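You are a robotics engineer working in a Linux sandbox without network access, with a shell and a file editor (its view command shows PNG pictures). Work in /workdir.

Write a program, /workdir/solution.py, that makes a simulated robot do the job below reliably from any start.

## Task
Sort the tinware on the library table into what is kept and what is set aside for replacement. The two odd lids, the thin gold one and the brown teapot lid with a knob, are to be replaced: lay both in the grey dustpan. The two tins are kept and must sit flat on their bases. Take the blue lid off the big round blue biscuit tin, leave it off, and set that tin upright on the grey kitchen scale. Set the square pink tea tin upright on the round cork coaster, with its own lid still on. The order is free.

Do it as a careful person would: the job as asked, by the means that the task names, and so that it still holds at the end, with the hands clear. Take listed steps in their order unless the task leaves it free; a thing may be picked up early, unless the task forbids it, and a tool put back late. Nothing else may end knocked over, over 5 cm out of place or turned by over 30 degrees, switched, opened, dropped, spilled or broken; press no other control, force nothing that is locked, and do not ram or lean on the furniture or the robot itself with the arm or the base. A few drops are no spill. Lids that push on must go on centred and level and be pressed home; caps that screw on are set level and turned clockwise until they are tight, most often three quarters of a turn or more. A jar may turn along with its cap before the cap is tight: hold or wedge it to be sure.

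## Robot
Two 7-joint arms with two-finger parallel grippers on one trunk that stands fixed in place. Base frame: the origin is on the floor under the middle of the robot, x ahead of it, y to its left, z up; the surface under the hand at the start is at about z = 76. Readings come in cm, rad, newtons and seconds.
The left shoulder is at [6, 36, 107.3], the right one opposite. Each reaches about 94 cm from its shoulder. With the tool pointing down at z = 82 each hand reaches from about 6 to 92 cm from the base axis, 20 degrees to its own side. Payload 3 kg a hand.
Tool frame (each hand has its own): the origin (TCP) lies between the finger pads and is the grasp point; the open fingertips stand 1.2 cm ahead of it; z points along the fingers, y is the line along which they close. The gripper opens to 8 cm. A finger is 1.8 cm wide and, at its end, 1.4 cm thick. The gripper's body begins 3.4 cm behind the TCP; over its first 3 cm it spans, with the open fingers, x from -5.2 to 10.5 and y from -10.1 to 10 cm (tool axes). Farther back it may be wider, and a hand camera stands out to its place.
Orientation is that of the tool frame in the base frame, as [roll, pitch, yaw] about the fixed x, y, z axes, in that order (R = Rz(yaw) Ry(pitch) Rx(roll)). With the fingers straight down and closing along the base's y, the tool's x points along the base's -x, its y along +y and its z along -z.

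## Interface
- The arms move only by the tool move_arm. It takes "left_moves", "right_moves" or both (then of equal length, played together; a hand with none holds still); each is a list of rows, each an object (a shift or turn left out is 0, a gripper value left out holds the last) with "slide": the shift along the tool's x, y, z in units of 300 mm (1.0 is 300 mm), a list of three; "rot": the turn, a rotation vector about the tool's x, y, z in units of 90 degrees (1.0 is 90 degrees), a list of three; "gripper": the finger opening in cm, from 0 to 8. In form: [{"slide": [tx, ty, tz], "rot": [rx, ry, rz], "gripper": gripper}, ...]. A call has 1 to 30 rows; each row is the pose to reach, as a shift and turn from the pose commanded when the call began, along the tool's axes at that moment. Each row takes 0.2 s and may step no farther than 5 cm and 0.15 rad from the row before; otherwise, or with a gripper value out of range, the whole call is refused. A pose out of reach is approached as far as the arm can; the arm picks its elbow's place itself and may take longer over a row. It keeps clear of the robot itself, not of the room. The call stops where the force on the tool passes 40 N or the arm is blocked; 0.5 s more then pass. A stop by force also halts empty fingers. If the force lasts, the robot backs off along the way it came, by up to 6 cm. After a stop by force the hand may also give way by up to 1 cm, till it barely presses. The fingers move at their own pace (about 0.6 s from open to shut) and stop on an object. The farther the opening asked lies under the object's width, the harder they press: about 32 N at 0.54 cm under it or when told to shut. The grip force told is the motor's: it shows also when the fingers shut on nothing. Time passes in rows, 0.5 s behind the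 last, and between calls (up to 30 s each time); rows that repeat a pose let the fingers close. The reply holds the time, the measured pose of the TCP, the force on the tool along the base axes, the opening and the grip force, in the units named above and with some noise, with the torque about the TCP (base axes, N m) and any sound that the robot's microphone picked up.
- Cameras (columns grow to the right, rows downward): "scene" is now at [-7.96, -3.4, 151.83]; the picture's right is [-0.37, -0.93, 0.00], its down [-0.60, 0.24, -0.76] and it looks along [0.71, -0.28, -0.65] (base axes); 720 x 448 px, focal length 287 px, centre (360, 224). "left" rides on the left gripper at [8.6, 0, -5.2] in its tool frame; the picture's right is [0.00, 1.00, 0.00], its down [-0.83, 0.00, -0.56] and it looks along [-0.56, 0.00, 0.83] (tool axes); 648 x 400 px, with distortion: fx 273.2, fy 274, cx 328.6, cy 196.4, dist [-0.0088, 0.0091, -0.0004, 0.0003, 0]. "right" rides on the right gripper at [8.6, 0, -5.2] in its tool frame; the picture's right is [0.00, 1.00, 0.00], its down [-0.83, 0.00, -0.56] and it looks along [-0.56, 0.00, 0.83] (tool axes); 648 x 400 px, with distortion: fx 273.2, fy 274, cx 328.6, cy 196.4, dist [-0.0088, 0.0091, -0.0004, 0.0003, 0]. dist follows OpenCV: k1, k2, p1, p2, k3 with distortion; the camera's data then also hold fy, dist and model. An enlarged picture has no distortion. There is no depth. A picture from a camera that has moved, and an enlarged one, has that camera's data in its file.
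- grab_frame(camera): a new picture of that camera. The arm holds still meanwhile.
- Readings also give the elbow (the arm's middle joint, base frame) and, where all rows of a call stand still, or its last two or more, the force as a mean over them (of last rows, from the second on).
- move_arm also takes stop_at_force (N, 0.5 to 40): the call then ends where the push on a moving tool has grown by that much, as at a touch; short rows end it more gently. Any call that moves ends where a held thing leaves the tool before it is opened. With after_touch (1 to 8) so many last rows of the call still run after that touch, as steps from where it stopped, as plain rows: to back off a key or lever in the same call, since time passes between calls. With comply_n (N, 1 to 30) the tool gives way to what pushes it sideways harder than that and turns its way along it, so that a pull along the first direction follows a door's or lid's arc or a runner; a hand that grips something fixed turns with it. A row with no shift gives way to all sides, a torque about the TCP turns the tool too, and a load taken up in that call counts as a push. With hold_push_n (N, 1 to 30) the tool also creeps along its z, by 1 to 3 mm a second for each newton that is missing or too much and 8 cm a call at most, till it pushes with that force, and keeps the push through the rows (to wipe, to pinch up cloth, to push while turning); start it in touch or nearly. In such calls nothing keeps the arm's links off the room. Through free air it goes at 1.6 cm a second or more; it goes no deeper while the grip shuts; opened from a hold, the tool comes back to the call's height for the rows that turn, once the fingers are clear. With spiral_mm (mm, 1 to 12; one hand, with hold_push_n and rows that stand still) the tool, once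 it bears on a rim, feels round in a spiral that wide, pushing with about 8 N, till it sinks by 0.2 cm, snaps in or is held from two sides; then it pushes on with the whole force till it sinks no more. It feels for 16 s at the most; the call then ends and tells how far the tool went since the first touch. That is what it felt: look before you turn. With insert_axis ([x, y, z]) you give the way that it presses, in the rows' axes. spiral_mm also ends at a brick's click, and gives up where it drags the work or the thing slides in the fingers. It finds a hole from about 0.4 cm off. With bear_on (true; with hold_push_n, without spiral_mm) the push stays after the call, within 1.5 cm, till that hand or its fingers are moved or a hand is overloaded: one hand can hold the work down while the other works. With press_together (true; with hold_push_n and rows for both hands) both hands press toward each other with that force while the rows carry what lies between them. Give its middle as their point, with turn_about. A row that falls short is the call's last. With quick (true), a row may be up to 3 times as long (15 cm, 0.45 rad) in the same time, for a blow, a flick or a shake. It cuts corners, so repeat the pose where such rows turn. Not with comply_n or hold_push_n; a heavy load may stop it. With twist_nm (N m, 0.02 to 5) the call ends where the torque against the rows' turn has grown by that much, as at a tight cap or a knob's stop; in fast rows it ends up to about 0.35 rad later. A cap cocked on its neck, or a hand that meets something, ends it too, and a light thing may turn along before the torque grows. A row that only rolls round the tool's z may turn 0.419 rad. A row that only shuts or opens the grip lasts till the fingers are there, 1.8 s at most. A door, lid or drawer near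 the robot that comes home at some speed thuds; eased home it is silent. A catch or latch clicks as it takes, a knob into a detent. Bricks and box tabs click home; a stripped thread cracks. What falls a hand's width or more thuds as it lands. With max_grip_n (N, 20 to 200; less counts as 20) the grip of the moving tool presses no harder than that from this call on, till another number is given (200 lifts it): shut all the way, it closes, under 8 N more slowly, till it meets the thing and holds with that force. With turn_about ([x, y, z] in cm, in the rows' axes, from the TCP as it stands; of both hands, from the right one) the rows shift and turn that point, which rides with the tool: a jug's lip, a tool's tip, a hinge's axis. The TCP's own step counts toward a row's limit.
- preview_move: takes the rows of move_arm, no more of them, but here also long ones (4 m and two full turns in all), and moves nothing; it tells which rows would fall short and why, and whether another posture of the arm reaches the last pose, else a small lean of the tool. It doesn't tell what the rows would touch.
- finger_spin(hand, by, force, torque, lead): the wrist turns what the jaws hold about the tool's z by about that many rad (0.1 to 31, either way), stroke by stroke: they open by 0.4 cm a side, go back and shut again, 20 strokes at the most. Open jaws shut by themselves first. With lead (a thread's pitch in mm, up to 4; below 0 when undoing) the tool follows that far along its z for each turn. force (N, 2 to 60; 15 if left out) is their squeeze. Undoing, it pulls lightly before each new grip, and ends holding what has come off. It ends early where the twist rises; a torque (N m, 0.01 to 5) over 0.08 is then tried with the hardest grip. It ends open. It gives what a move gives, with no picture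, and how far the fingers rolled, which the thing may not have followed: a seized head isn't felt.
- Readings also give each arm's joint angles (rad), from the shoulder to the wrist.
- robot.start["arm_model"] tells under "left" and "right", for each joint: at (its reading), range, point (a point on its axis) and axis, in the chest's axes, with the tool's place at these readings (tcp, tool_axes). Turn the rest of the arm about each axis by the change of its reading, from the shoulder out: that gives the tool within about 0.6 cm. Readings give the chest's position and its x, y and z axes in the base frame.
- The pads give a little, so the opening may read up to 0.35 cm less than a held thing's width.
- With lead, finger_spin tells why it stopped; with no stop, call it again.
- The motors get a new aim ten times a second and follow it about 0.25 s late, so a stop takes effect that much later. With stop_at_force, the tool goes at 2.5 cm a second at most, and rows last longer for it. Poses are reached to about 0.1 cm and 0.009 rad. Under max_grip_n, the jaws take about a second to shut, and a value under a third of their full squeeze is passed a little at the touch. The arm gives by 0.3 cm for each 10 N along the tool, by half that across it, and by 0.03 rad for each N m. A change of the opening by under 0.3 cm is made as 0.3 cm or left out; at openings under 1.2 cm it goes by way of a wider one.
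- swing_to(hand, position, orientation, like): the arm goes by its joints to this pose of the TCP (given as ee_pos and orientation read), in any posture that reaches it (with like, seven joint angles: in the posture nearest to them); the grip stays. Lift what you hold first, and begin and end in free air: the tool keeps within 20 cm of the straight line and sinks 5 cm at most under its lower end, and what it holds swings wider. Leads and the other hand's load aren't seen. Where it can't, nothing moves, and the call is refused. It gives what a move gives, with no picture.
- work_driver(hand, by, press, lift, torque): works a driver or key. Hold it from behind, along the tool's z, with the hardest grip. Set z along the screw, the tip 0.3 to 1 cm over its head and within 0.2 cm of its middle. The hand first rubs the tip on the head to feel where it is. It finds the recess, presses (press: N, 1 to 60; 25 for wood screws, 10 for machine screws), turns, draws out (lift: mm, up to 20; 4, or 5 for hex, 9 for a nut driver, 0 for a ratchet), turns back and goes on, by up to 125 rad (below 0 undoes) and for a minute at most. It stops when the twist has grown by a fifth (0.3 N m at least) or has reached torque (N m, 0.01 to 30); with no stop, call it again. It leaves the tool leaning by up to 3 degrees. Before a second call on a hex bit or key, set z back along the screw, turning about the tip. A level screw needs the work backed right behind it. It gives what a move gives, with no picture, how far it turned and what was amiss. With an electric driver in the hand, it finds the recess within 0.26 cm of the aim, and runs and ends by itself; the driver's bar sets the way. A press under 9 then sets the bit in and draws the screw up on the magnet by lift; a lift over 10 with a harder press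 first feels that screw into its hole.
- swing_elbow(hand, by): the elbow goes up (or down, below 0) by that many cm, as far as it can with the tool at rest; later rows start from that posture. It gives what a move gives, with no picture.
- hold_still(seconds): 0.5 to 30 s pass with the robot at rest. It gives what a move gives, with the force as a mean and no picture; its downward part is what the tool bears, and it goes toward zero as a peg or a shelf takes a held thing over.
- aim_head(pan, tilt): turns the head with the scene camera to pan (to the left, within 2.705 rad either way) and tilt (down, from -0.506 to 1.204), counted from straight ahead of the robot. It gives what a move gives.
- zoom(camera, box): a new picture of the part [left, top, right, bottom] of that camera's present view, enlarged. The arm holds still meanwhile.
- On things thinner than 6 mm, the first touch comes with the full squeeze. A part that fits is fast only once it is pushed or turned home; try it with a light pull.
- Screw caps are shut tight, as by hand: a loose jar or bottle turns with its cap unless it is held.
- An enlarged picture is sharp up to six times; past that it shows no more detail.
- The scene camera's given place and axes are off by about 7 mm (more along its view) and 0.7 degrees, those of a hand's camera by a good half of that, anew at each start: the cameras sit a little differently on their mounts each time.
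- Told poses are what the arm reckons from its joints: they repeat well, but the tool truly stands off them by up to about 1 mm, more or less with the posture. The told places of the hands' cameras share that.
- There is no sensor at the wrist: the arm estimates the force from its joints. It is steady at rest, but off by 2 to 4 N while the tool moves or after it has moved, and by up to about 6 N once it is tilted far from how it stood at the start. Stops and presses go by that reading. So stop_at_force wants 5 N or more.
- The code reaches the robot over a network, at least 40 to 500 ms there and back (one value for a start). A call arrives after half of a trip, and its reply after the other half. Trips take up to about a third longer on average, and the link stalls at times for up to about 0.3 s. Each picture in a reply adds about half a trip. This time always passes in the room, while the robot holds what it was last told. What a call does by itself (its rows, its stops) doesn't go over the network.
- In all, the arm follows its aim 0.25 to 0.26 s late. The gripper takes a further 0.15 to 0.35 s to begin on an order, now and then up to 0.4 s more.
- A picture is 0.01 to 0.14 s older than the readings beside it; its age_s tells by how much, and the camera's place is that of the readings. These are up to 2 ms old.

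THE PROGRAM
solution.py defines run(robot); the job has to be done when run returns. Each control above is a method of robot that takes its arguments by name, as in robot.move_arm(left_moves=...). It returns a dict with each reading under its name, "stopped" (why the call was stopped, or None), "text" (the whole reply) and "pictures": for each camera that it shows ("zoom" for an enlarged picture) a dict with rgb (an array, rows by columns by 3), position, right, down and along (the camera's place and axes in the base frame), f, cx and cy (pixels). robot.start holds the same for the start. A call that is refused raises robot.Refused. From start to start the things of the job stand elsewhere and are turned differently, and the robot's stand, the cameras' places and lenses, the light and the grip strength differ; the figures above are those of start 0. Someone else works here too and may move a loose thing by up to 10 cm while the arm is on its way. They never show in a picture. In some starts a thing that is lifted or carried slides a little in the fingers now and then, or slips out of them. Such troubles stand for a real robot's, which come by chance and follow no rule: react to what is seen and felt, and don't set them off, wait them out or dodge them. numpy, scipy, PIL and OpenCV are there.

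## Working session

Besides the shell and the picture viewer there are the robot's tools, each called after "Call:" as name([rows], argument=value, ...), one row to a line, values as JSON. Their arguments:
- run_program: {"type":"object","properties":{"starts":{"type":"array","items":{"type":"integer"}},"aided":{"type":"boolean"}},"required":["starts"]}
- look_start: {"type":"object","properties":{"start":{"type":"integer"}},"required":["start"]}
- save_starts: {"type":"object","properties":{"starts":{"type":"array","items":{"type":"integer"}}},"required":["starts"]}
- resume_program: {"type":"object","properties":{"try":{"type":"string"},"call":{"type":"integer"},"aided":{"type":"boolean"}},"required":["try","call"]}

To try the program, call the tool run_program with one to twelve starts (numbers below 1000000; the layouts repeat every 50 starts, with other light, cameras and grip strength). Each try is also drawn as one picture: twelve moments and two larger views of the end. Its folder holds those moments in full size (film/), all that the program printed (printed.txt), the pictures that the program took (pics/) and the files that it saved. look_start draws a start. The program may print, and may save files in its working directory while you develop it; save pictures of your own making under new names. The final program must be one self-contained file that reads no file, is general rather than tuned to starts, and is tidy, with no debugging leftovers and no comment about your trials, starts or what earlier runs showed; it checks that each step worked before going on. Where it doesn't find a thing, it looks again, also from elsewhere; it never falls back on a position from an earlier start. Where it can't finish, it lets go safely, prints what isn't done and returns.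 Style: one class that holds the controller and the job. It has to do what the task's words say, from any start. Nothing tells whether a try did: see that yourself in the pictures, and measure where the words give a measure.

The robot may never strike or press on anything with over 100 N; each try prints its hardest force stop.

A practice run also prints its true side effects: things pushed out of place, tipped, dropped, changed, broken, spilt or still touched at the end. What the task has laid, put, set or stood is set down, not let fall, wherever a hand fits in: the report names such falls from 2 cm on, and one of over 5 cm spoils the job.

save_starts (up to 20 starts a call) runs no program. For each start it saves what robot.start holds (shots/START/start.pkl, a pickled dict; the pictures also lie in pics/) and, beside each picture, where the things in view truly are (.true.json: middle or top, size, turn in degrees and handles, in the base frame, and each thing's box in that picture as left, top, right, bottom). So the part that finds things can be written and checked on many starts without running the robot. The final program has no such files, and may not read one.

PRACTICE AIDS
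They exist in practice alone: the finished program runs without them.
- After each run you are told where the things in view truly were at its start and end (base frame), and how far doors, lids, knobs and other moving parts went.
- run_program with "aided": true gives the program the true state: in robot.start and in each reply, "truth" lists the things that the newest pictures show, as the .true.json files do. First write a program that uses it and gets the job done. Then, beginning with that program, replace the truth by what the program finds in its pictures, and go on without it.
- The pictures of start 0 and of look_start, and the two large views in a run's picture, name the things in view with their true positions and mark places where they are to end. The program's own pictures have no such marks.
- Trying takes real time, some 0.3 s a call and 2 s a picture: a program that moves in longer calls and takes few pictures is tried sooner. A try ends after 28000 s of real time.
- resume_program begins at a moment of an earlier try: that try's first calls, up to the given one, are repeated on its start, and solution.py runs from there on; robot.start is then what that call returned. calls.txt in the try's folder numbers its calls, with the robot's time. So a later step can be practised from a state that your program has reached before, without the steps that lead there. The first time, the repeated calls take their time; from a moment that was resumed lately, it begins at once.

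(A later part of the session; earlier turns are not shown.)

```bash
cd /workdir; cat dev/main.py | sed -n 640,930p; cat dev/exp_two.py; cat dev/tail.py; cat dev/mk.sh
```

```text
            if name == TEA:
                return min((*(there + trouble(plan, self.aside(pose, side)) + [side / 4, 0]), side)
                           for side in (-1, 1))
            if name == GOLD and self.apart(GOLD, COVER) < 10 and foot is thing:
                # A finger that came down on the overhanging side would tip the lid.
                there[0] += 5 * max(0, np.linalg.norm(pose[:2] - self.at[COVER][:2]) - 8.8)
            return (*(2 * there), 0)

        ends = np.arange(-12, 12) * np.pi / 12
        starts = self.wrap(thing[3], np.pi / 2) + np.arange(-2, 3) * np.pi / 2 if name == TEA else ends
        tilts = (0, -0.4, 0.4) if name == POT else (0,)
        plans = []
        for hand, tilt, side in itertools.product(HANDS, tilts, {-grasp["radius"], grasp["radius"]}):
            plan = dict(grasp, hand=hand, tilt=tilt, offset=np.array([0, side, grasp["depth"] + abs(tilt) / 2]))
            takes = {yaw: access(plan, thing, yaw) for yaw in starts}
            for rank, goal in enumerate(self.goals(name)):
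                leaves = {yaw: access(plan, goal, yaw) for yaw in ends}
                taken = max(0, self.under(floor, goal[None])[0] - goal[2] - 0.3)
                cost = 100 * taken + 8 * abs(tilt) + rank
                plans += [dict(plan, goal=goal, start=start, end=end, entry=take[2], exit=leave[2],
                               cost=cost + take[0] + leave[0] + 0.8 * abs(end - start),
                               cramped=taken + take[1] + leave[1])
                          for start, take in takes.items() for end, leave in leaves.items()]
        return plans

    def choose(self, name):
        """The cheapest plan that the arm can follow and that differs from those tried, or None."""
        failed = list(self.tried[name])

        def likeness(plan, old):
            turns = sum(abs(plan[yaw] - old[yaw]) < 0.4 for yaw in ("start", "end"))
            return (plan["hand"] == old["hand"]) * (1 + 2 * turns)

        plans = self.plans(name)
        for _ in range(12):
            plan = min(plans, key=lambda plan: plan["cost"] + sum(likeness(plan, old) for old in failed))
            if self.feasible(name, plan):
                return plan
            failed.append(plan)
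        return None

    def feasible(self, name, plan):
        hand = plan["hand"]
        take = self.holding(plan, self.at[name], plan["start"])
        leave = self.holding(plan, plan["goal"], plan["end"])
        entry, exit_ = self.aside(take, plan["entry"]), self.aside(leave, plan["exit"])
        above = [self.within_reach(hand, np.r_[pose[:2], CRUISE, pose[3:]])
                 for pose in ((self.aim[hand] + entry) / 2, entry, (take + leave) / 2, exit_)]
        rows = [self.row(hand, pose) for pose in (*above[:2], entry, take, above[2] - 12 * UP, leave, exit_, above[3])]
        try:
            return "short" not in self.robot.preview_move(**{hand + "_moves": rows})["text"]
        except self.robot.Refused:
            return False

    @staticmethod
    def curves(start, end):
        """Straight, bowed and S-shaped ways between two places, in steps of about 2 cm."""
        line, share = end - start, np.linspace(0, 1, 60)
        across = np.array([-line[1], line[0]]) / max(np.linalg.norm(line), 1)
        for bow, swerve in itertools.product((0, -4, 4, -8, 8, -13, 13, -19, 19), (0, -4, 4, -8, 8)):
            astray = bow * np.sin(np.pi * share) + swerve * np.sin(2 * np.pi * share)
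            curve = start + np.outer(share, line) + np.outer(astray, across)
            run = np.r_[0, np.cumsum(np.linalg.norm(np.diff(curve, axis=0), axis=1))]
            marks = np.linspace(0, run[-1], int(run[-1] / 2) + 3)
            yield np.transpose([np.interp(marks, run, axis) for axis in curve.T])

    def route(self, name, plan):
        """Poses that carry the thing to its goal low over the table and round what stands on it."""
        hand, heights, clearance = plan["hand"], self.relief(name), plan["clearance"]
        floor, walls = self.widened(heights, SIZES[name][0] + 1.2), self.widened(heights, 1.5)
        # Should the thing slip, it had better not land on another one or near the table's edge.
        hazard = 2 * (floor - TABLE) + 10 * self.widened(np.float64(self.void), 9)
        hazard += 300 * self.widened(np.float64(self.void), 3)
        here = self.aim[hand]
        start = here[:3] - self.turned(plan["offset"], here[3])
        routes = []
        for xy in self.curves(start[:2], plan["goal"][:2]):
            share = np.linspace(0, 1, len(xy))
            feet = np.c_[xy, self.under(floor, xy) + clearance]
            feet[[0, -1], 2] = start[2], plan["goal"][2] + clearance
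            poses = np.array([self.holding(plan, foot, here[3] + part * (plan["end"] - here[3]))
                              for foot, part in zip(feet, share)])
            poses[1:-1, 2] += [max(0, 1 - self.headroom(walls, pose, 0)) for pose in poses[1:-1]]
            gaps = np.abs(np.subtract.outer(*[np.arange(len(share))] * 2))
            poses[:, 2] = (poses[:, 2] - 2.0 * np.maximum(0, gaps - 1)).max(1)
            cost = (poses[:, 2] - plan["offset"][2] - TABLE + 1 + self.under(hazard, xy)).sum()
            routes.append((cost + sum(max(0, self.strain(hand, pose) - 3) for pose in poses), poses))
        return min(routes, key=lambda route: route[0])[1]

    # ------------------------------------------------------------------ handling

    def approach(self, name, plan):
        """Come down on the thing, looking twice; tell whether the fingers are round it."""
        hand, planned = plan["hand"], self.at[name].copy()

        def grasp_pose():
            thing = self.at[name]
            yaw = plan["start"] + (self.wrap(thing[3] - plan["start"], np.pi / 2) if name == TEA else 0)
            lean = (self.thing_axes(thing * [1, 1, 1, 0, 1, 1]) - np.eye(3)) @ self.turned(plan["offset"], yaw)
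            return self.holding(plan, thing[:3] + lean, yaw)

        self.grip(hand, plan["opening"])
        if not self.travel(hand, grasp_pose() + 14 * UP):
            return False
        views = [self.prepared(name, self.hand_view(hand))]
        if not self.find(name, views, planned[:2], 12) or np.linalg.norm(self.at[name][:2] - planned[:2]) > 1.5:
            return False
        if not self.move(hand, self.aside(grasp_pose(), plan["entry"]) + 6 * UP, pace=2):
            return False
        views.append(self.prepared(name, self.hand_view(hand)))
        level = self.polish(name, views, self.at[name], 0.4)
        leaning = self.polish(name, views, level, 0.8, free=True)
        askew = abs(leaning[2] - level[2]) > 0.9 or np.hypot(*leaning[4:]) > 0.15
        better = self.score(name, views, leaning)[0] > self.score(name, views, level)[0] + 0.1
        self.at[name] = leaning if askew and better else level
        if not all(self.shows(name, view, self.at[name]) for view in views):
            return False
        pose = grasp_pose()
        entry = self.aside(pose, plan["entry"])
        if not self.move(hand, np.r_[entry[:2], self.aim[hand][2], entry[3:]], pace=1):
            return False
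        if name in (GOLD, COVER):
            # These are shallow to take, so the fingertips feel for their tops.
            down = abs(self.touch(hand, pose[2], 0.9)) < 0.8 and self.move(hand, self.aim[hand] + 0.12 * UP)
        else:
            down = self.move(hand, entry, pace=0.4, guard=7)
        if not down or not self.shows(name, self.prepared(name, self.hand_view(hand)), self.at[name]):
            return False
        return name != TEA or self.move(hand, pose, pace=0.4, guard=7)

    def gripping(self, plan):
        least, most = plan["widths"]
        lost = "left the tool" in (self.reading["stopped"] or "")
        return least < self.reading[plan["hand"] + "_width"] < most and not lost

    def in_hand(self, name, plan):
        """Tell whether the thing is held, and note in the plan how far it has slid in the fingers."""
        if not self.gripping(plan):
            return False
        hand = plan["hand"]
        here = self.sensed(hand)
        if plan["slack"]:
            across, down = (axis.ravel() for axis in np.meshgrid(np.arange(-2.5, 2.55, 0.1),
                                                                 np.arange(-0.3, plan["slack"], 0.1)))
            side = np.sign(plan["offset"][1]) * np.sqrt(np.abs(plan["radius"] ** 2 - across ** 2))
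            offsets = np.c_[across, side, plan["depth"] + down]
            poses = np.r_[here[:4], 0, 0] - np.pad(self.turned(offsets, here[3]), ((0, 0), (0, 3)))
            view = self.prepared(name, self.hand_view(hand))
            change = np.linalg.norm(offsets - plan["offset"], axis=1)
            best = (self.score(name, [view], poses, 0.1, 0.1) - 0.02 * change).argmax()
            if self.shows(name, view, poses[best]):
                plan["offset"] = offsets[best]
            elif name == GOLD:
                return False
        self.at[name] = np.r_[here[:3] - self.turned(plan["offset"], here[3]), here[3], 0, 0]
        return True

    def carry(self, name, plan):
        """Bring the held thing over its goal, checking the hold on the way; tell whether it got there."""
        hand, depth, pace = plan["hand"], plan["offset"][2], 1.2 if name in (TIN, TEA) else 2.5
        if np.linalg.norm(self.at[name][:2] - plan["goal"][:2]) < 2.5:
            return True
        poses = self.route(name, plan)
        for leg in np.array_split(poses, int(len(poses) / (4 * pace)) + 1):
            sag = max(0, plan["offset"][2] - depth)
            if name == TIN:
                # The tin droops when it slides or when it spreads the fingers.
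                sag = 1.5 * sag + max(0, 11 * (self.reading[hand + "_width"] - 0.35))
            if not (self.move(hand, *(leg + sag * UP), pace=pace, sink=1.0) and self.in_hand(name, plan)):
                return False
        return True

    def lower(self, name, plan):
        """Bring the held thing down onto its goal; tell whether it rests there."""
        hand = plan["hand"]
        pose = self.holding(plan, plan["goal"], plan["end"])
        self.move(hand, np.r_[pose[:2], self.aim[hand][2], pose[3:]], pace=0.5, guard=8)
        return np.linalg.norm(self.aim[hand][:2] - pose[:2]) < 1.5 and self.touch(hand, pose[2], 1.3) < 1.5

    def let_go(self, name, plan):
        """Open the fingers and take the hand clear; tell whether the thing stayed behind."""
        hand = plan["hand"]
        if name != TEA:
            self.grip(hand, plan["opening"])
        elif self.reading[hand + "_width"] > 5:
            self.grip(hand, plan["opening"])
            pose = self.aim[hand].copy()
            pose[2] = min(pose[2], self.rest_height(TEA, pose[:2]) + plan["depth"])
            self.move(hand, pose, pace=0.2, guard=6)
            self.move(hand, self.aside(self.aim[hand], plan["exit"]), pace=0.6)
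            # A tin that stands askew may jam between the open jaws and come along.
            self.grip(hand, 0)
            if self.gripping(plan):
                return False
        self.at[name][2:] = self.rest_height(name, self.at[name][:2]), self.at[name][3], 0, 0
        self.move(hand, self.aim[hand] + 4.5 * UP, pace=1)
        return True

    def deliver(self, name, plan):
        """Carry the held thing to the plan's goal and leave it there; tell whether that worked."""
        if not (self.carry(name, plan) and self.lower(name, plan)):
            return False
        self.at[name] = np.r_[plan["goal"], plan["end"], 0, 0]
        return self.let_go(name, plan)

    def transfer(self, name, plan):
        """One try at taking a thing to its place; however it goes, the hand ends empty and clear."""
        hand = plan["hand"]
        self.tried[name].append(plan)
        if not self.approach(name, plan):
            if name == TEA and self.aim[hand][2] < self.at[TEA][2] + 12:
                self.move(hand, self.aside(self.aim[hand], plan["entry"]), pace=0.6, guard=10)
            return
        self.set_down.discard(name)
        back = dict(goal=self.at[name][:3].copy(), end=self.aim[hand][3], exit=plan["entry"])
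        self.grip(hand, 0)
        if self.gripping(plan):
            self.move(hand, self.aim[hand] + plan["clearance"] * UP, pace=0.4)
        firm = self.in_hand(name, plan) and plan["offset"][2] < plan["depth"] + 1.5
        if firm and self.deliver(name, plan):
            self.set_down.add(name)
        else:
            self.put_back(name, dict(plan, **back))

    def put_back(self, name, plan):
        """Return what is still held to where it was taken, or else set it down on the spot."""
        for _ in range(3):
            if self.in_hand(name, plan) and self.deliver(name, plan):
                return
            if self.gripping(plan):
                self.touch(plan["hand"], self.rest_height(name, self.at[name][:2]) + plan["offset"][2], 1.3)
            if self.let_go(name, plan):
                return

    # ------------------------------------------------------------------ the job

    def in_place(self, name):
        if name in self.missing or JOB[name] in self.missing:
            return False
        if name == COVER:
            return self.apart(COVER, TIN) > 19
        along, across = self.local(JOB[name], self.at[name][:2])
        if JOB[name] == PAN:
            return -4 < along < 5.5 and abs(across) < 8
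        return np.hypot(along, across) < (1.3 if name == TEA else 3.0)

    def due(self, name):
        """Whether the step is still to do, all that it needs is found, and nothing lies on the thing."""
        if name in self.set_down and self.in_place(name):
            return False
        if len(self.tried[name]) >= TRIES or self.missing & {name, JOB[name] or TIN}:
            return False
        return not any(self.at[load][2] > self.at[name][2] + 1 and self.apart(load, name) < SIZES[name][0]
                       for load in set(JOB) - self.missing)

    def next_step(self):
        """The first step that is due and leaves the hand room, or else the least cramped one.

        A step that has failed three times waits for the others, which may clear its way.
        """
        steps = []
        for name in sorted(filter(self.due, JOB), key=lambda name: len(self.tried[name]) // 3):
            plan = self.choose(name)
            if plan and plan["cramped"] < 0.3:
                return name, plan
            if plan:
                steps.append((name, plan))
        return min(steps, key=lambda step: step[1]["cramped"], default=None)

    def run(self):
        self.calibrate()
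        while True:
            self.survey()
            step = self.next_step()
            if step is None:
                break
            self.transfer(*step)
        undone = [f"the {name} is not " + (f"in its place on the {base}" if base else "off its tin")
                  for name, base in JOB.items() if not self.in_place(name)]
        print("Not done: " + "; ".join(undone) if undone else "The tinware is sorted.")


def run(robot):
    TinwareSorter(robot).run()

def run(robot):
    s=TinwareSorter(robot)
    out=open('exp.txt','w')
    def log(*a): print(*a,file=out,flush=True)
    def tr():
        for t in s.reading.get('truth',[]):
            if t['name']=='wax tin lid': return t['centre'],t.get('tilt')
    def state(tag):
        r=s.reading; log(tag,r['stopped'],r['left_ee_pos'],r['right_ee_pos'],'F',r['left_contact_force'],r['right_contact_force'],tr(),'|',r['text'][:300].replace('\n',' ') if 'short' in r['text'] else '')
    def pair(mid,gap,phi=-np.pi/2,tilt=0.15):
        return {h:np.r_[mid[:2]-gap*s.way(yaw),mid[2],yaw,tilt] for h,yaw in (('left',phi),('right',phi+np.pi))}
    def both(goal,pace=1.0,**kw):
        n=int(max(np.linalg.norm(goal[h][:3]-s.aim[h][:3]) for h in HANDS)/pace)+1
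        rows={h+'_moves':[s.row(h,p) for p in np.linspace(s.aim[h],goal[h],n+1)[1:]] for h in HANDS}
        s.reading=robot.move_arm(**rows,**kw)
        s.aim={h:s.sensed(h) for h in HANDS}
    TILT=0.15
    lid=np.array([40.2,4.4,77.55])
    s.move('left',s.aim['left']+8*UP,pace=1)
    for h,p in pair(lid+[0,0,12],12).items():
        s.grip(h,3.0); log('travel',s.travel(h,p))
    both(pair(lid+[0,0,3],6.2)); state('near')
    both(pair(lid,6.2),0.3,stop_at_force=7); state('down')
    both(pair(lid,5.1),0.2); state('in')
    both(pair(lid,5.1),0.2,hold_push_n=8,press_together=True); state('press')
    def shift(d,pace):
        both({h:s.aim[h]+np.r_[d,0,0] for h in HANDS},pace,hold_push_n=8,press_together=True)
    shift([0,0,9],0.5); state('lift')
    shift([-8,-18,0],1.5); state('go')
    shift([0,-20,0],1.5); state('go')
    shift([0,0,-6],0.4); state('lower')


# ---- development tail: logging only
import pickle as _pk, json as _json, time as _time, traceback as _tb
_KEY={'wax tin lid':GOLD,'teapot lid':POT,'biscuit tin':TIN,'tea tin':TEA,'dustpan':PAN,'kitchen scale pan':SCALE,'coaster':COASTER}
_INJECT=[]
def _log(*a):
    with open('log.txt','a') as f: print(*a,file=f)
def _r(x,n=2): return np.round(np.asarray(x,float),n).tolist()
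class _Spy:
    def __init__(s,robot):
        s.r=robot; s.start=robot.start; s.Refused=robot.Refused; s.n=0; s.truth={}; s.pics={}; s.busy=None; s.tag=''; s.note(robot.start)
    def note(s,r):
        for t in r.get('truth',[]):
            n=t['name']
            if n=='dustpan' and 'top' not in t: continue
            k=(COVER if t['size'][0]>15 else 'tealid') if n=='lid' else _KEY.get(n)
            if not k: continue
            p=np.r_[t['top'][:2],TABLE] if 'top' in t else np.r_[t['centre'][:2],t['foot_top_z'][0]]
            p=np.r_[p,np.radians(t['yaw'])+(np.pi/2 if k==SCALE else 0),t.get('tilt',0)]
            if k in s.truth and k not in(s.busy,'tealid') and np.linalg.norm(p[:3]-s.truth[k][:3])>0.6: _log('  !! moved',k,_r(s.truth[k]),_r(p),'call',s.n,s.tag)
            s.truth[k]=p
        if r.get('pictures') and s.n:
            s.pics[s.n]=dict(tag=s.tag,truth={k:v.tolist() for k,v in s.truth.items()},**{k:_r(r[k],4) for k in r if k.endswith(('_ee_pos','_orientation','_width'))}); _json.dump(s.pics,open('truth.json','w'))
    def __getattr__(s,what):
        def call(**kw):
            r=getattr(s.r,what)(**kw); s.n+=1; s.note(r); s.last=r
            if what=='preview_move' and 'short' in r['text']: _log('  preview',r['text'][:140])
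            if what=='swing_to': _log('  SWING',kw['hand'],r['stopped'],'call',s.n)
            return r
        return call
class _Dev(TinwareSorter):
    def err(s,name,p=None):
        t=s.robot.truth.get(name); p=s.at.get(name) if p is None else p
        if t is None or p is None: return 'n/a'
        return _r(p[:3]-t[:3]),*(['yaw',_r(np.degrees(s.wrap(p[3]-t[3],PERIODS[name])),1)] if name in PERIODS and len(p)>3 else []),*(["tilt",float(t[4])] if t[4] else [])
    def carry(s,name,plan):
        if not hasattr(s,'inject'): s.inject=list(_INJECT); s.rng=np.random.default_rng()
        s.fuse=None
        if name in s.inject:
            s.inject.remove(name); s.fuse=int(s.rng.integers(1,len(TinwareSorter.route(s,name,plan))))
        r=super().carry(name,plan); s.fuse=None; return r
    def move(s,hand,*path,**kw):
        if getattr(s,'fuse',None) is not None:
            if s.fuse<=len(path):
                super().move(hand,*path[:s.fuse],**kw); s.fuse=None
                s.grip(hand,min(8,s.reading[hand+'_width']+0.8)); s.grip(hand,0)
                s.reading=dict(s.reading,stopped='the held thing left the tool' if s.reading[hand+'_width']<0.1 else None); _log('  INJECT drop at',_r(s.aim[hand]),'call',s.robot.n); return False
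            s.fuse-=len(path)
        ok=super().move(hand,*path,**kw)
        if not ok and not(kw.get('guard') and kw.get('pace')==0.1 and 'as much as was asked' in (s.reading['stopped'] or '')):
            _log('  STOP',hand,kw,'at',_r(s.aim[hand]),'to',_r(path[-1]),s.reading['stopped'] or s.reading['text'][:250].replace('\n',' '),'call',s.robot.n,s.robot.tag)
        return ok
    def touch(s,hand,h,sp):
        r=super().touch(hand,h,sp); _log('  touch %.2f'%r); return r
    def fit_mounts(s,m):
        super().fit_mounts(m); _log('mounts',sum(len(p[0][1]) for p in m),*[_r(v) for v in s.mounts.values()])
    def find(s,name,views,middle,span):
        ok=super().find(name,views,middle,span); t=s.robot.truth.get(name)
        sc=s.score(name,[s.prepared(name,v) for v in views],s.at[name])[0] if name in s.at else 0
        s.found.append('%s %.2f'%(name,sc))
        if not ok or (t is not None and np.linalg.norm(s.at[name][:2]-t[:2])>0.8): _log('  FIND',name,views[0]['camera'],ok,'%.2f'%sc,s.err(name),'call',s.robot.n,s.robot.tag)
        return ok
    def survey(s):
        s.robot.tag='survey'; s.found=[]; super().survey(); s.robot.busy=None; _log('survey t=%.0f call %d'%(s.reading['time'],s.robot.n),', '.join(s.found),s.missing or '')
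        cv2.imwrite('relief_%03d.png'%s.robot.n,np.uint8(np.clip((s.relief(None)-TABLE)*12,0,255))[::-1,::-1])
    def dump(s,what,**kw):
        _pk.dump(dict(at=s.at,clutter=s.clutter,void=s.void,aim=s.aim,mounts=s.mounts,wood=s.wood,missing=s.missing,set_down=s.set_down,truth=s.robot.truth,reading={k:v for k,v in s.reading.items() if k not in('pictures','truth')},**kw),open('%s_%03d.pkl'%(what,s.robot.n),'wb'))
    def hand_view(s,hand):
        v=super().hand_view(hand)
        if s.robot.tag:
            shot=dict(s.robot.last['pictures'][hand]); shot['rgb']=cv2.imencode('.png',np.asarray(shot['rgb']))[1]; s.dump('view',shot=shot,hand=hand,tag=s.robot.tag)
        return v
    def choose(s,name):
        s.dump('plan',name=name)
        p=super().choose(name); _log('plan',name,p and {k:(p[k] if k=='hand' else _r(p[k])) for k in('hand','tilt','offset','goal','start','end','entry','exit','cost','cramped')}); return p
    def approach(s,name,plan):
        s.robot.tag='approach '+name; ok=super().approach(name,plan); _log('  approach',ok,s.err(name),s.seen(),'call',s.robot.n); s.robot.busy=name; return ok
    def in_hand(s,name,plan):
        s.robot.tag='held '+name; ok=super().in_hand(name,plan); h=plan['hand']; here=s.sensed(h)
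        _log('  in_hand',ok,'w',s.reading[h+'_width'],'f',s.reading[h+'_grip_force'],_r(plan['offset']),s.err(name,here[:3]-s.turned(plan['offset'],here[3])) if name in(GOLD,TIN,TEA) else '',s.seen(),'call',s.robot.n); return ok
    def shows(s,name,view,pose):
        sc=s.score(name,[view],pose,doubt=0.1)[0]; s.sh=getattr(s,'sh',[])+['%.2f'%sc]; return super().shows(name,view,pose)
    def seen(s):
        r=' '.join(getattr(s,'sh',[])); s.sh=[]; return 'shows '+r if r else ''
    def route(s,name,plan):
        P=super().route(name,plan); _log('  route',len(P),'top %.1f'%(P[:,2].max()-plan['offset'][2]-TABLE)); return P
    def run(s):
        super().run(); T=s.robot.truth
        if all(k in T for k in OUTLINES):
            s.at={k:v for k,v in T.items()}
            _log('END',*['%s %s z%.1f t%d'%(k,_r(s.local(b or TIN,T[k][:2]),1),T[k][2],T[k][4]) for k,b in JOB.items()],'tealid',_r(T['tealid'][:3]-T[TEA][:3]) if 'tealid' in T else '')
def run(robot):
    try: _Dev(_Spy(robot)).run()
    except Exception: _log(_tb.format_exc()); raise
cd /workdir && cat dev/main.py dev/tail.py | sed "s/^_INJECT=.*/_INJECT=[$1]/" > solution.py && python3 -m py_compile solution.py && echo built
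```

Call:
resume_program(try="016_start9", call=203, aided=true)

```text
start 9: the program crashed; ended at 446 s after 8 calls; force stops 0; side effects: wax lid was dropped, not set down; wax tin lid was let fall 10 cm into its place; picture: runs/024_start9/film.png
truly, at the start (base frame, cm): wax tin lid middle [45.2, 14.0, 85.2], turned -90.0 degrees; dustpan top [37.0, -32.0, 76.5], turned -90.0 degrees; teapot lid middle [58.0, -17.0, 78.0], turned -90.0 degrees; biscuit tin middle [52.0, 15.0, 80.2], turned -90.0 degrees; kitchen scale pan top [84.8, 4.0, 77.8], turned -90.0 degrees; tea tin middle [45.2, -3.0, 81.6], turned 24.0 degrees; coaster middle [59.2, -6.1, 76.3], turned 180.0 degrees; lid middle [52.0, 15.0, 84.8], turned -90.0 degrees; lid middle [45.2, -3.0, 86.7], turned 24.0 degrees; mug middle [64.0, -31.0, 80.7], turned -70.0 degrees; dustpan middle [37.0, -28.2, 79.2], turned -90.0 degrees; teaspoon middle [54.0, -42.0, 76.7], turned -85.0 degrees; kettle lid middle [87.4, -30.6, 97.5], turned to -0.0 degrees (shut 0.0, open 82.0); mug middle [69.0, -45.0, 80.7], turned -120.0 degrees; kettle switch middle [76.7, -33.1, 79.8], turned to 0.0 degrees (shut 0.0, open 14.0); milk jug middle [80.0, -16.0, 81.0], turned 90.0 degrees
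truly, at the end (base frame, cm): wax tin lid middle [40.2, 4.4, 76.4], turned 119.0 degrees; dustpan top [37.0, -32.0, 76.5], turned -90.0 degrees; teapot lid middle [42.0, -32.3, 78.4], turned -90.0 degrees; biscuit tin middle [85.3, 4.3, 82.0], turned -85.0 degrees; kitchen scale pan top [84.8, 4.0, 77.8], turned -90.0 degrees; tea tin middle [59.2, -6.3, 82.2], turned 30.0 degrees; coaster middle [59.2, -6.1, 76.3], turned 180.0 degrees; middle table drawer middle [41.1, -5.0, 65.3], slid to 0.0 (shut 0.0, open 28.1); lid middle [59.2, -6.3, 87.3], turned 30.0 degrees; lid middle [45.8, 39.1, 77.7], turned -90.0 degrees; dustpan middle [37.0, -28.2, 79.2], turned -90.0 degrees; kitchen scale tare button middle [74.4, -1.5, 77.9], slid to -0.0 (shut 0.0, open 0.2); mug middle [64.0, -31.0, 80.7], turned -70.0 degrees; left table drawer middle [41.1, 48.3, 65.3], slid to 0.0 (shut 0.0, open 28.1); milk jug middle [80.0, -16.0, 81.0], turned 90.0 degrees; kitchen scale middle [83.0, 4.0, 76.9], turned -90.0 degrees
truly, parts that move: kettle lid turns from 0 (shut) to 82 (open) degrees: -0 at the start, -0 to -0 on the way, -0 at the end; kettle switch turns from 0 (shut) to 14 (open) degrees: 0 at the start, 0 to 0 on the way, 0 at the end; right table drawer slides from 0 (shut) to 281 (open) mm: 0 at the start, 0 to 0 on the way, 0 at the end; kitchen scale tare button slides from 0 (shut) to 2 (open) mm: -0 at the start, -0 to -0 on the way, -0 at the end; middle table drawer slides from 0 (shut) to 281 (open) mm: 0 at the start, 0 to 0 on the way, 0 at the end; left table drawer slides from 0 (shut) to 281 (open) mm: 0 at the start, 0 to 0 on the way, 0 at the end
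Traceback (most recent call last):
  File "solution.py", line 948, in run
    both(pair(lid,5.1),0.2); state('in')
    ~~~~^^^^^^^^^^^^^^^^^^^
  File "solution.py", line 939, in both
    s.reading=robot.move_arm(**rows,**kw)
              ~~~~~~~~~~~~~~^^^^^^^^^^^^^
Refused: the rows must be a list of 1 to 30 entries
```

```bash
cd /workdir; cat runs/024_start9/exp.txt; cat runs/024_start9/calls.txt | tail -12 | cut -c1-300
```

```text
travel True
travel True
near None [40.22, 12.47, 83.55] [40.21, -3.28, 83.11] F [-1.5, 1.0, 0.9] [-0.9, 0.7, -0.7] ([40.2, 4.4, 76.4], 180) | time: 444.3 left_ee_pos: [40.22, 12.47, 83.55] left_orientation: [-3.14, -0.154, 1.569] left_contact_force: [-1.5, 1.0, 0.9] left_moment: [-0.03, -0.15, -0.03] left_width: 2.98 left_grip_force: 0.1 left_joint angles: [0.976, 0.15, -0.34, 2.615, -0.155, 0.482, -0.796] left_elbow: [15.31, 27.3, 137.4]
down stopped in row 3 (left hand): the arm was blocked (arm near the other arm); the commanded pose is now the measured one [40.24, 12.32, 83.22] [40.34, -3.23, 82.79] F [-0.9, 0.7, 0.4] [-1.6, 1.7, -0.3] ([40.2, 4.4, 76.4], 180) | 
199 413.8 s grab_frame
200 415.2 s move_arm
201 419.6 s move_arm
202 423.5 s move_arm
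203 424.4 s move_arm
204 427.0 s move_arm
205 429.0 s move_arm
206 434.6 s move_arm
207 436.5 s move_arm
208 441.9 s move_arm
209 444.3 s move_arm
210 445.6 s move_arm
```

View /workdir/runs/024_start9/film.png

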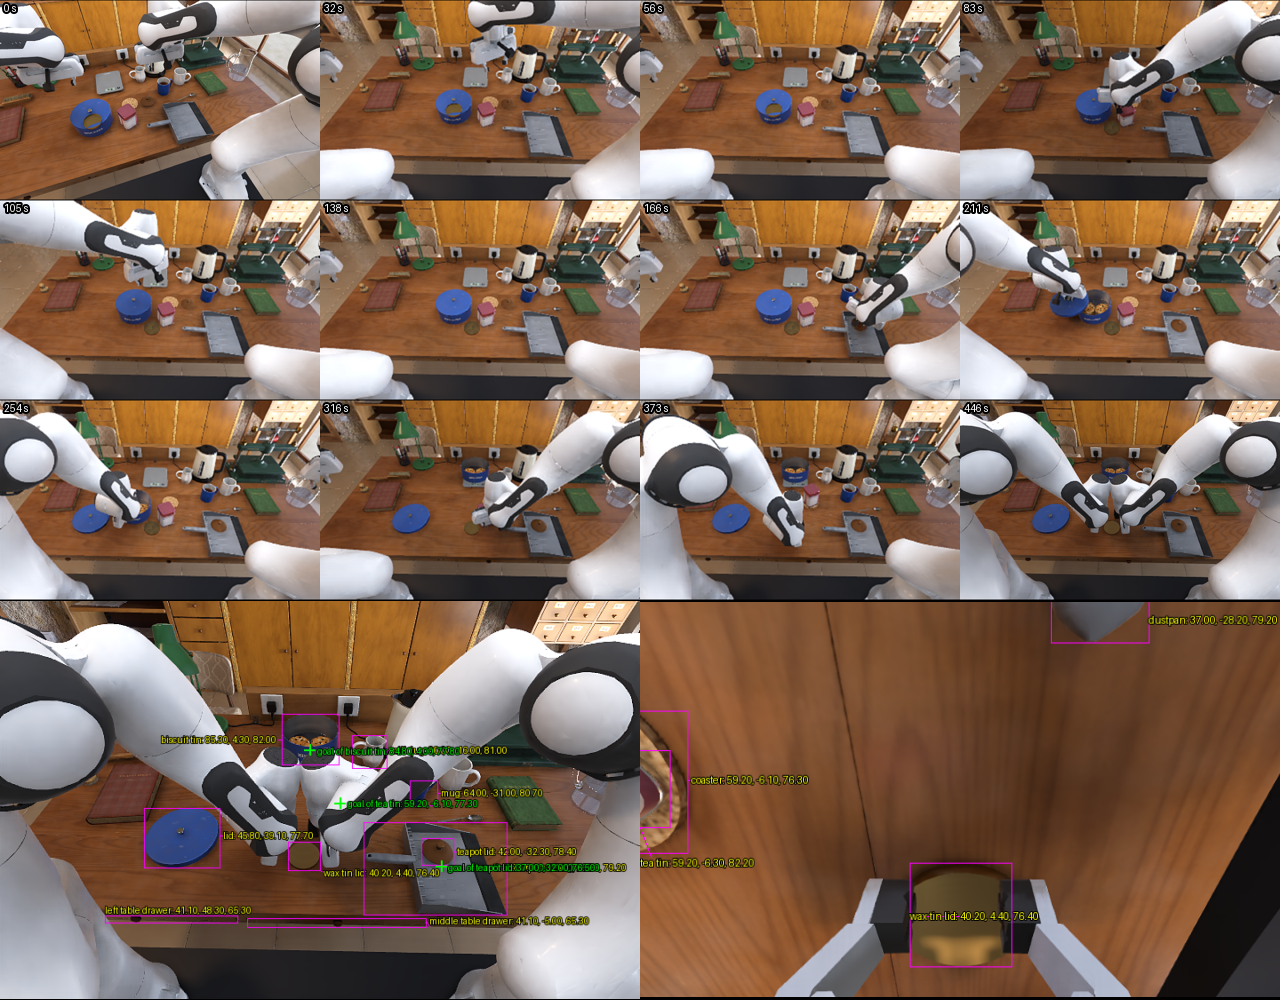

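```bash
cd /workdir; sh dev/mk.sh; awk 'length>110{print FILENAME": "FNR": "length}' dev/main.py; cat dev/sum.py; python3 dev/sum.py 023 | cut -c1-200 | head -60
```

```text
built
dev/main.py: 371: 111
dev/main.py: 439: 112
dev/main.py: 444: 113
dev/main.py: 633: 112
dev/main.py: 653: 112
dev/main.py: 688: 119
dev/main.py: 738: 111
dev/main.py: 745: 112
import sys,glob,re
for d in sorted(glob.glob('/workdir/runs/%s_*'%sys.argv[1]),key=lambda d:int(d.split('start')[1])):
    print('==',d.split('/')[-1]); nprev=0; plans=[]; touches=[]; shows={}
    try: L=open(d+'/log.txt').read().split('\n')
    except: continue
    for l in L:
        l=l.strip()
        if l.startswith('preview'): nprev+=1; continue
        if l.startswith('plan'):
            m=re.search(r"plan (\w+).*'hand': '(\w).*'cost': ([-\d.]+)",l); plans.append('%s:%s%.0f'%(m[1],m[2],float(m[3])) if m else l); continue
        if l.startswith('touch'): touches.append(l[6:]); continue
        if l.startswith('approach True') or l.startswith('in_hand True'):
            m=re.search(r'shows ([-\d. ]+)',l); e=re.search(r'\(\[([^\]]*)\]',l)
            big=e and max(abs(float(x)) for x in e[1].split(',')[:2])>0.45 or e and abs(float(e[1].split(',')[2]))>0.9
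            if big or (m and min(map(float,m[1].split()))<0.4): print('  ',l[:150])
            continue
        if l.startswith(('mounts','route')) or (l.startswith('survey') and '{' not in l) or not l: continue
        l=re.sub(r"\{.*?\} ","",l,count=1) if l.startswith('STOP') else l
        l=re.sub(r"stopped in (row \d+) \(\w+ hand\): ",r"\1 ",l); l=re.sub(r"; the commanded pose.*? call"," call",l); l=re.sub(r"time: .* call","short call",l)
        if l.startswith('END'): l=re.sub(r' (lid|tin) ',' ',l).replace(' t0','')
        print('  ',l[:200])
    print('   plans',' '.join(plans),'| touches',' '.join(touches),'| previews failed',nprev)
== 023_start50
   END gold [0.4, 5.2] z76.3 teapot [0.6, -4.8] z76.3 blue [-30.9, -42.0] z76.0 biscuit [0.4, 0.6] z77.8 tea [-0.1, -0.1] z76.6 tealid [0.0, 0.0, 9.8]
   plans gold:l4 teapot:r3 blue:l0 biscuit:l2 tea:l0 | touches 0.44 0.01 0.16 -0.11 -0.02 0.24 0.08 | previews failed 1
== 023_start51
   END gold [0.6, 5.0] z76.3 teapot [0.7, -4.9] z76.3 blue [-31.4, -41.0] z76.0 biscuit [0.2, 0.7] z77.8 tea [0.1, -0.0] z76.6 tealid [0.0, 0.0, 9.8]
   plans gold:l2 teapot:r2 blue:l0 biscuit:l5 tea:r-0 | touches 0.28 0.04 0.02 -0.10 -0.02 0.00 0.23 | previews failed 0
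== 023_start53
   FIND teapot lid scene False 0.00 n/a call 22 survey
   END gold [0.6, 5.0] z76.3 teapot [0.4, -5.0] z76.3 blue [-36.8, -37.1] z76.0 biscuit [0.2, 0.2] z77.8 tea [-0.1, 0.2] z76.6 tealid [0.0, 0.0, 9.8]
   plans gold:r1 teapot:l3 blue:l0 biscuit:l3 tea:r0 | touches 0.33 -0.06 0.26 -0.11 -0.03 0.04 -0.16 | previews failed 0
== 023_start54
   END gold [0.4, 5.3] z76.3 teapot [3.6, -6.1] z76.4 blue [-31.4, -41.4] z76.0 biscuit [0.4, 0.9] z77.8 tea [0.2, 0.2] z76.6 tealid [0.0, 0.0, 9.8]
   plans gold:r1 teapot:l6 blue:l0 biscuit:l5 tea:l0 | touches 0.35 -0.01 0.08 -0.14 -0.04 0.29 0.14 | previews failed 0
== 023_start56
   END gold [0.4, 4.9] z76.3 teapot [0.5, -5.0] z76.3 blue [-35.7, -37.6] z76.0 biscuit [0.1, 0.6] z77.8 tea [-0.0, 0.1] z76.6 tealid [0.0, 0.0, 9.8]
   plans gold:l2 teapot:l0 blue:l1 biscuit:l1 tea:r-0 | touches 0.33 -0.30 0.02 -0.15 -0.06 -0.10 0.42 | previews failed 0
== 023_start57
   END gold [0.4, 5.2] z76.3 teapot [0.3, -4.9] z76.3 blue [-30.9, -39.8] z76.0 biscuit [-1.4, 1.4] z77.8 tea [0.2, -0.3] z76.6 tealid [0.0, 0.0, 9.8]
   plans gold:r1 teapot:r4 blue:l0 biscuit:l50 tea:r-0 | touches 0.34 -0.47 0.02 -0.20 -0.11 -0.33 -0.02 | previews failed 0
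== 023_start61
   approach True ([-0.26, 0.1, 0.0],) shows 0.45 0.59 0.37 call 60
   END gold [0.8, 4.8] z76.3 teapot [0.5, -5.3] z76.3 blue [-35.3, -38.7] z76.0 biscuit [0.1, 0.5] z77.8 tea [0.1, 0.2] z76.6 tealid [0.0, 0.0, 9.8]
   plans gold:l1 teapot:l2 blue:l0 biscuit:l3 tea:l-0 | touches 0.41 -0.59 -0.02 -0.11 -0.03 -0.28 -0.20 | previews failed 0
== 023_start62
   END gold [0.3, 5.1] z76.3 teapot [0.6, -4.8] z76.3 blue [-31.7, -41.5] z76.0 biscuit [0.4, 0.5] z77.8 tea [-0.0, 0.2] z76.6 tealid [0.0, 0.0, 9.8]
   plans gold:l1 teapot:r2 blue:l0 biscuit:l3 tea:l0 | touches 0.40 0.04 0.10 -0.14 -0.04 0.09 -0.33 | previews failed 0
== 023_start63
   STOP right at [41.02, -17.82, 81.23, -0.83, -0.0] to [40.59, -20.16, 81.2, -0.79, 0.0] row 9 the held thing left the tool call 66 held teapot lid
   in_hand False w 0.0 f 30.3 [0.0, 0.0, 3.6]   call 66
   !! moved teapot lid [43.1, -15.4, 76.0, -1.13, 0.0] [48.2, -9.1, 76.0, -1.13, 0.0] call 76 approach teapot lid
   !! moved teapot lid [48.2, -9.1, 76.0, -1.13, 0.0] [49.2, -7.9, 76.0, -1.15, 0.0] call 77 approach teapot lid
   approach False ([-6.02, -7.57, 0.0],) shows 0.61 -0.12 call 77
   END gold [-0.6, 5.0] z76.3 teapot [0.6, -5.1] z76.3 blue [-31.7, -41.5] z76.0 biscuit [0.3, 0.5] z77.8 tea [0.1, 0.3] z76.6 tealid [0.0, 0.0, 9.8]
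   plans gold:l1 teapot:r2 teapot:r0 blue:l0 biscuit:l5 tea:l0 teapot:l4 | touches 0.31 -0.18 -0.12 -0.03 0.09 -0.06 0.09 | previews failed 0
== 023_start65
   FIND coaster scene False 0.30 ([-0.18, -0.13, 0.0],) call 161 survey
   END gold [0.7, 5.1] z76.3 teapot [0.8, -5.0] z76.3 blue [-31.9, -41.2] z76.0 biscuit [0.0, 0.3] z77.8 tea [0.0, 0.0] z76.6 tealid [0.0, 0.0, 9.8]
   plans gold:l1 teapot:l3 blue:l0 biscuit:l5 tea:l0 | touches 0.44 -0.25 0.01 -0.12 -0.03 -0.15 0.06 | previews failed 0
== 023_start68
   END gold [0.4, 5.0] z76.3 teapot [0.3, -5.0] z76.3 blue [-46.7, -23.6] z76.0 biscuit [0.4, 0.6] z77.8 tea [0.0, -0.1] z76.6 tealid [0.0, 0.0, 9.8]
   plans gold:l1 teapot:l3 blue:l0 biscuit:l2 tea:r0 | touches 0.44 0.14 0.07 -0.11 -0.04 -0.01 -0.04 | previews failed 0
== 023_start69
   END gold [0.4, 5.2] z76.3 teapot [3.6, -6.3] z76.4 blue [-31.6, -41.3] z76.0 biscuit [0.2, 0.6] z77.8 tea [-0.0, 0.1] z76.6 tealid [0.0, 0.0, 9.8]
   plans gold:l1 teapot:l2 blue:l0 biscuit:l2 tea:r-0 | touches 0.44 -0.08 0.08 -0.10 -0.04 0.12 -0.04 | previews failed 0
```

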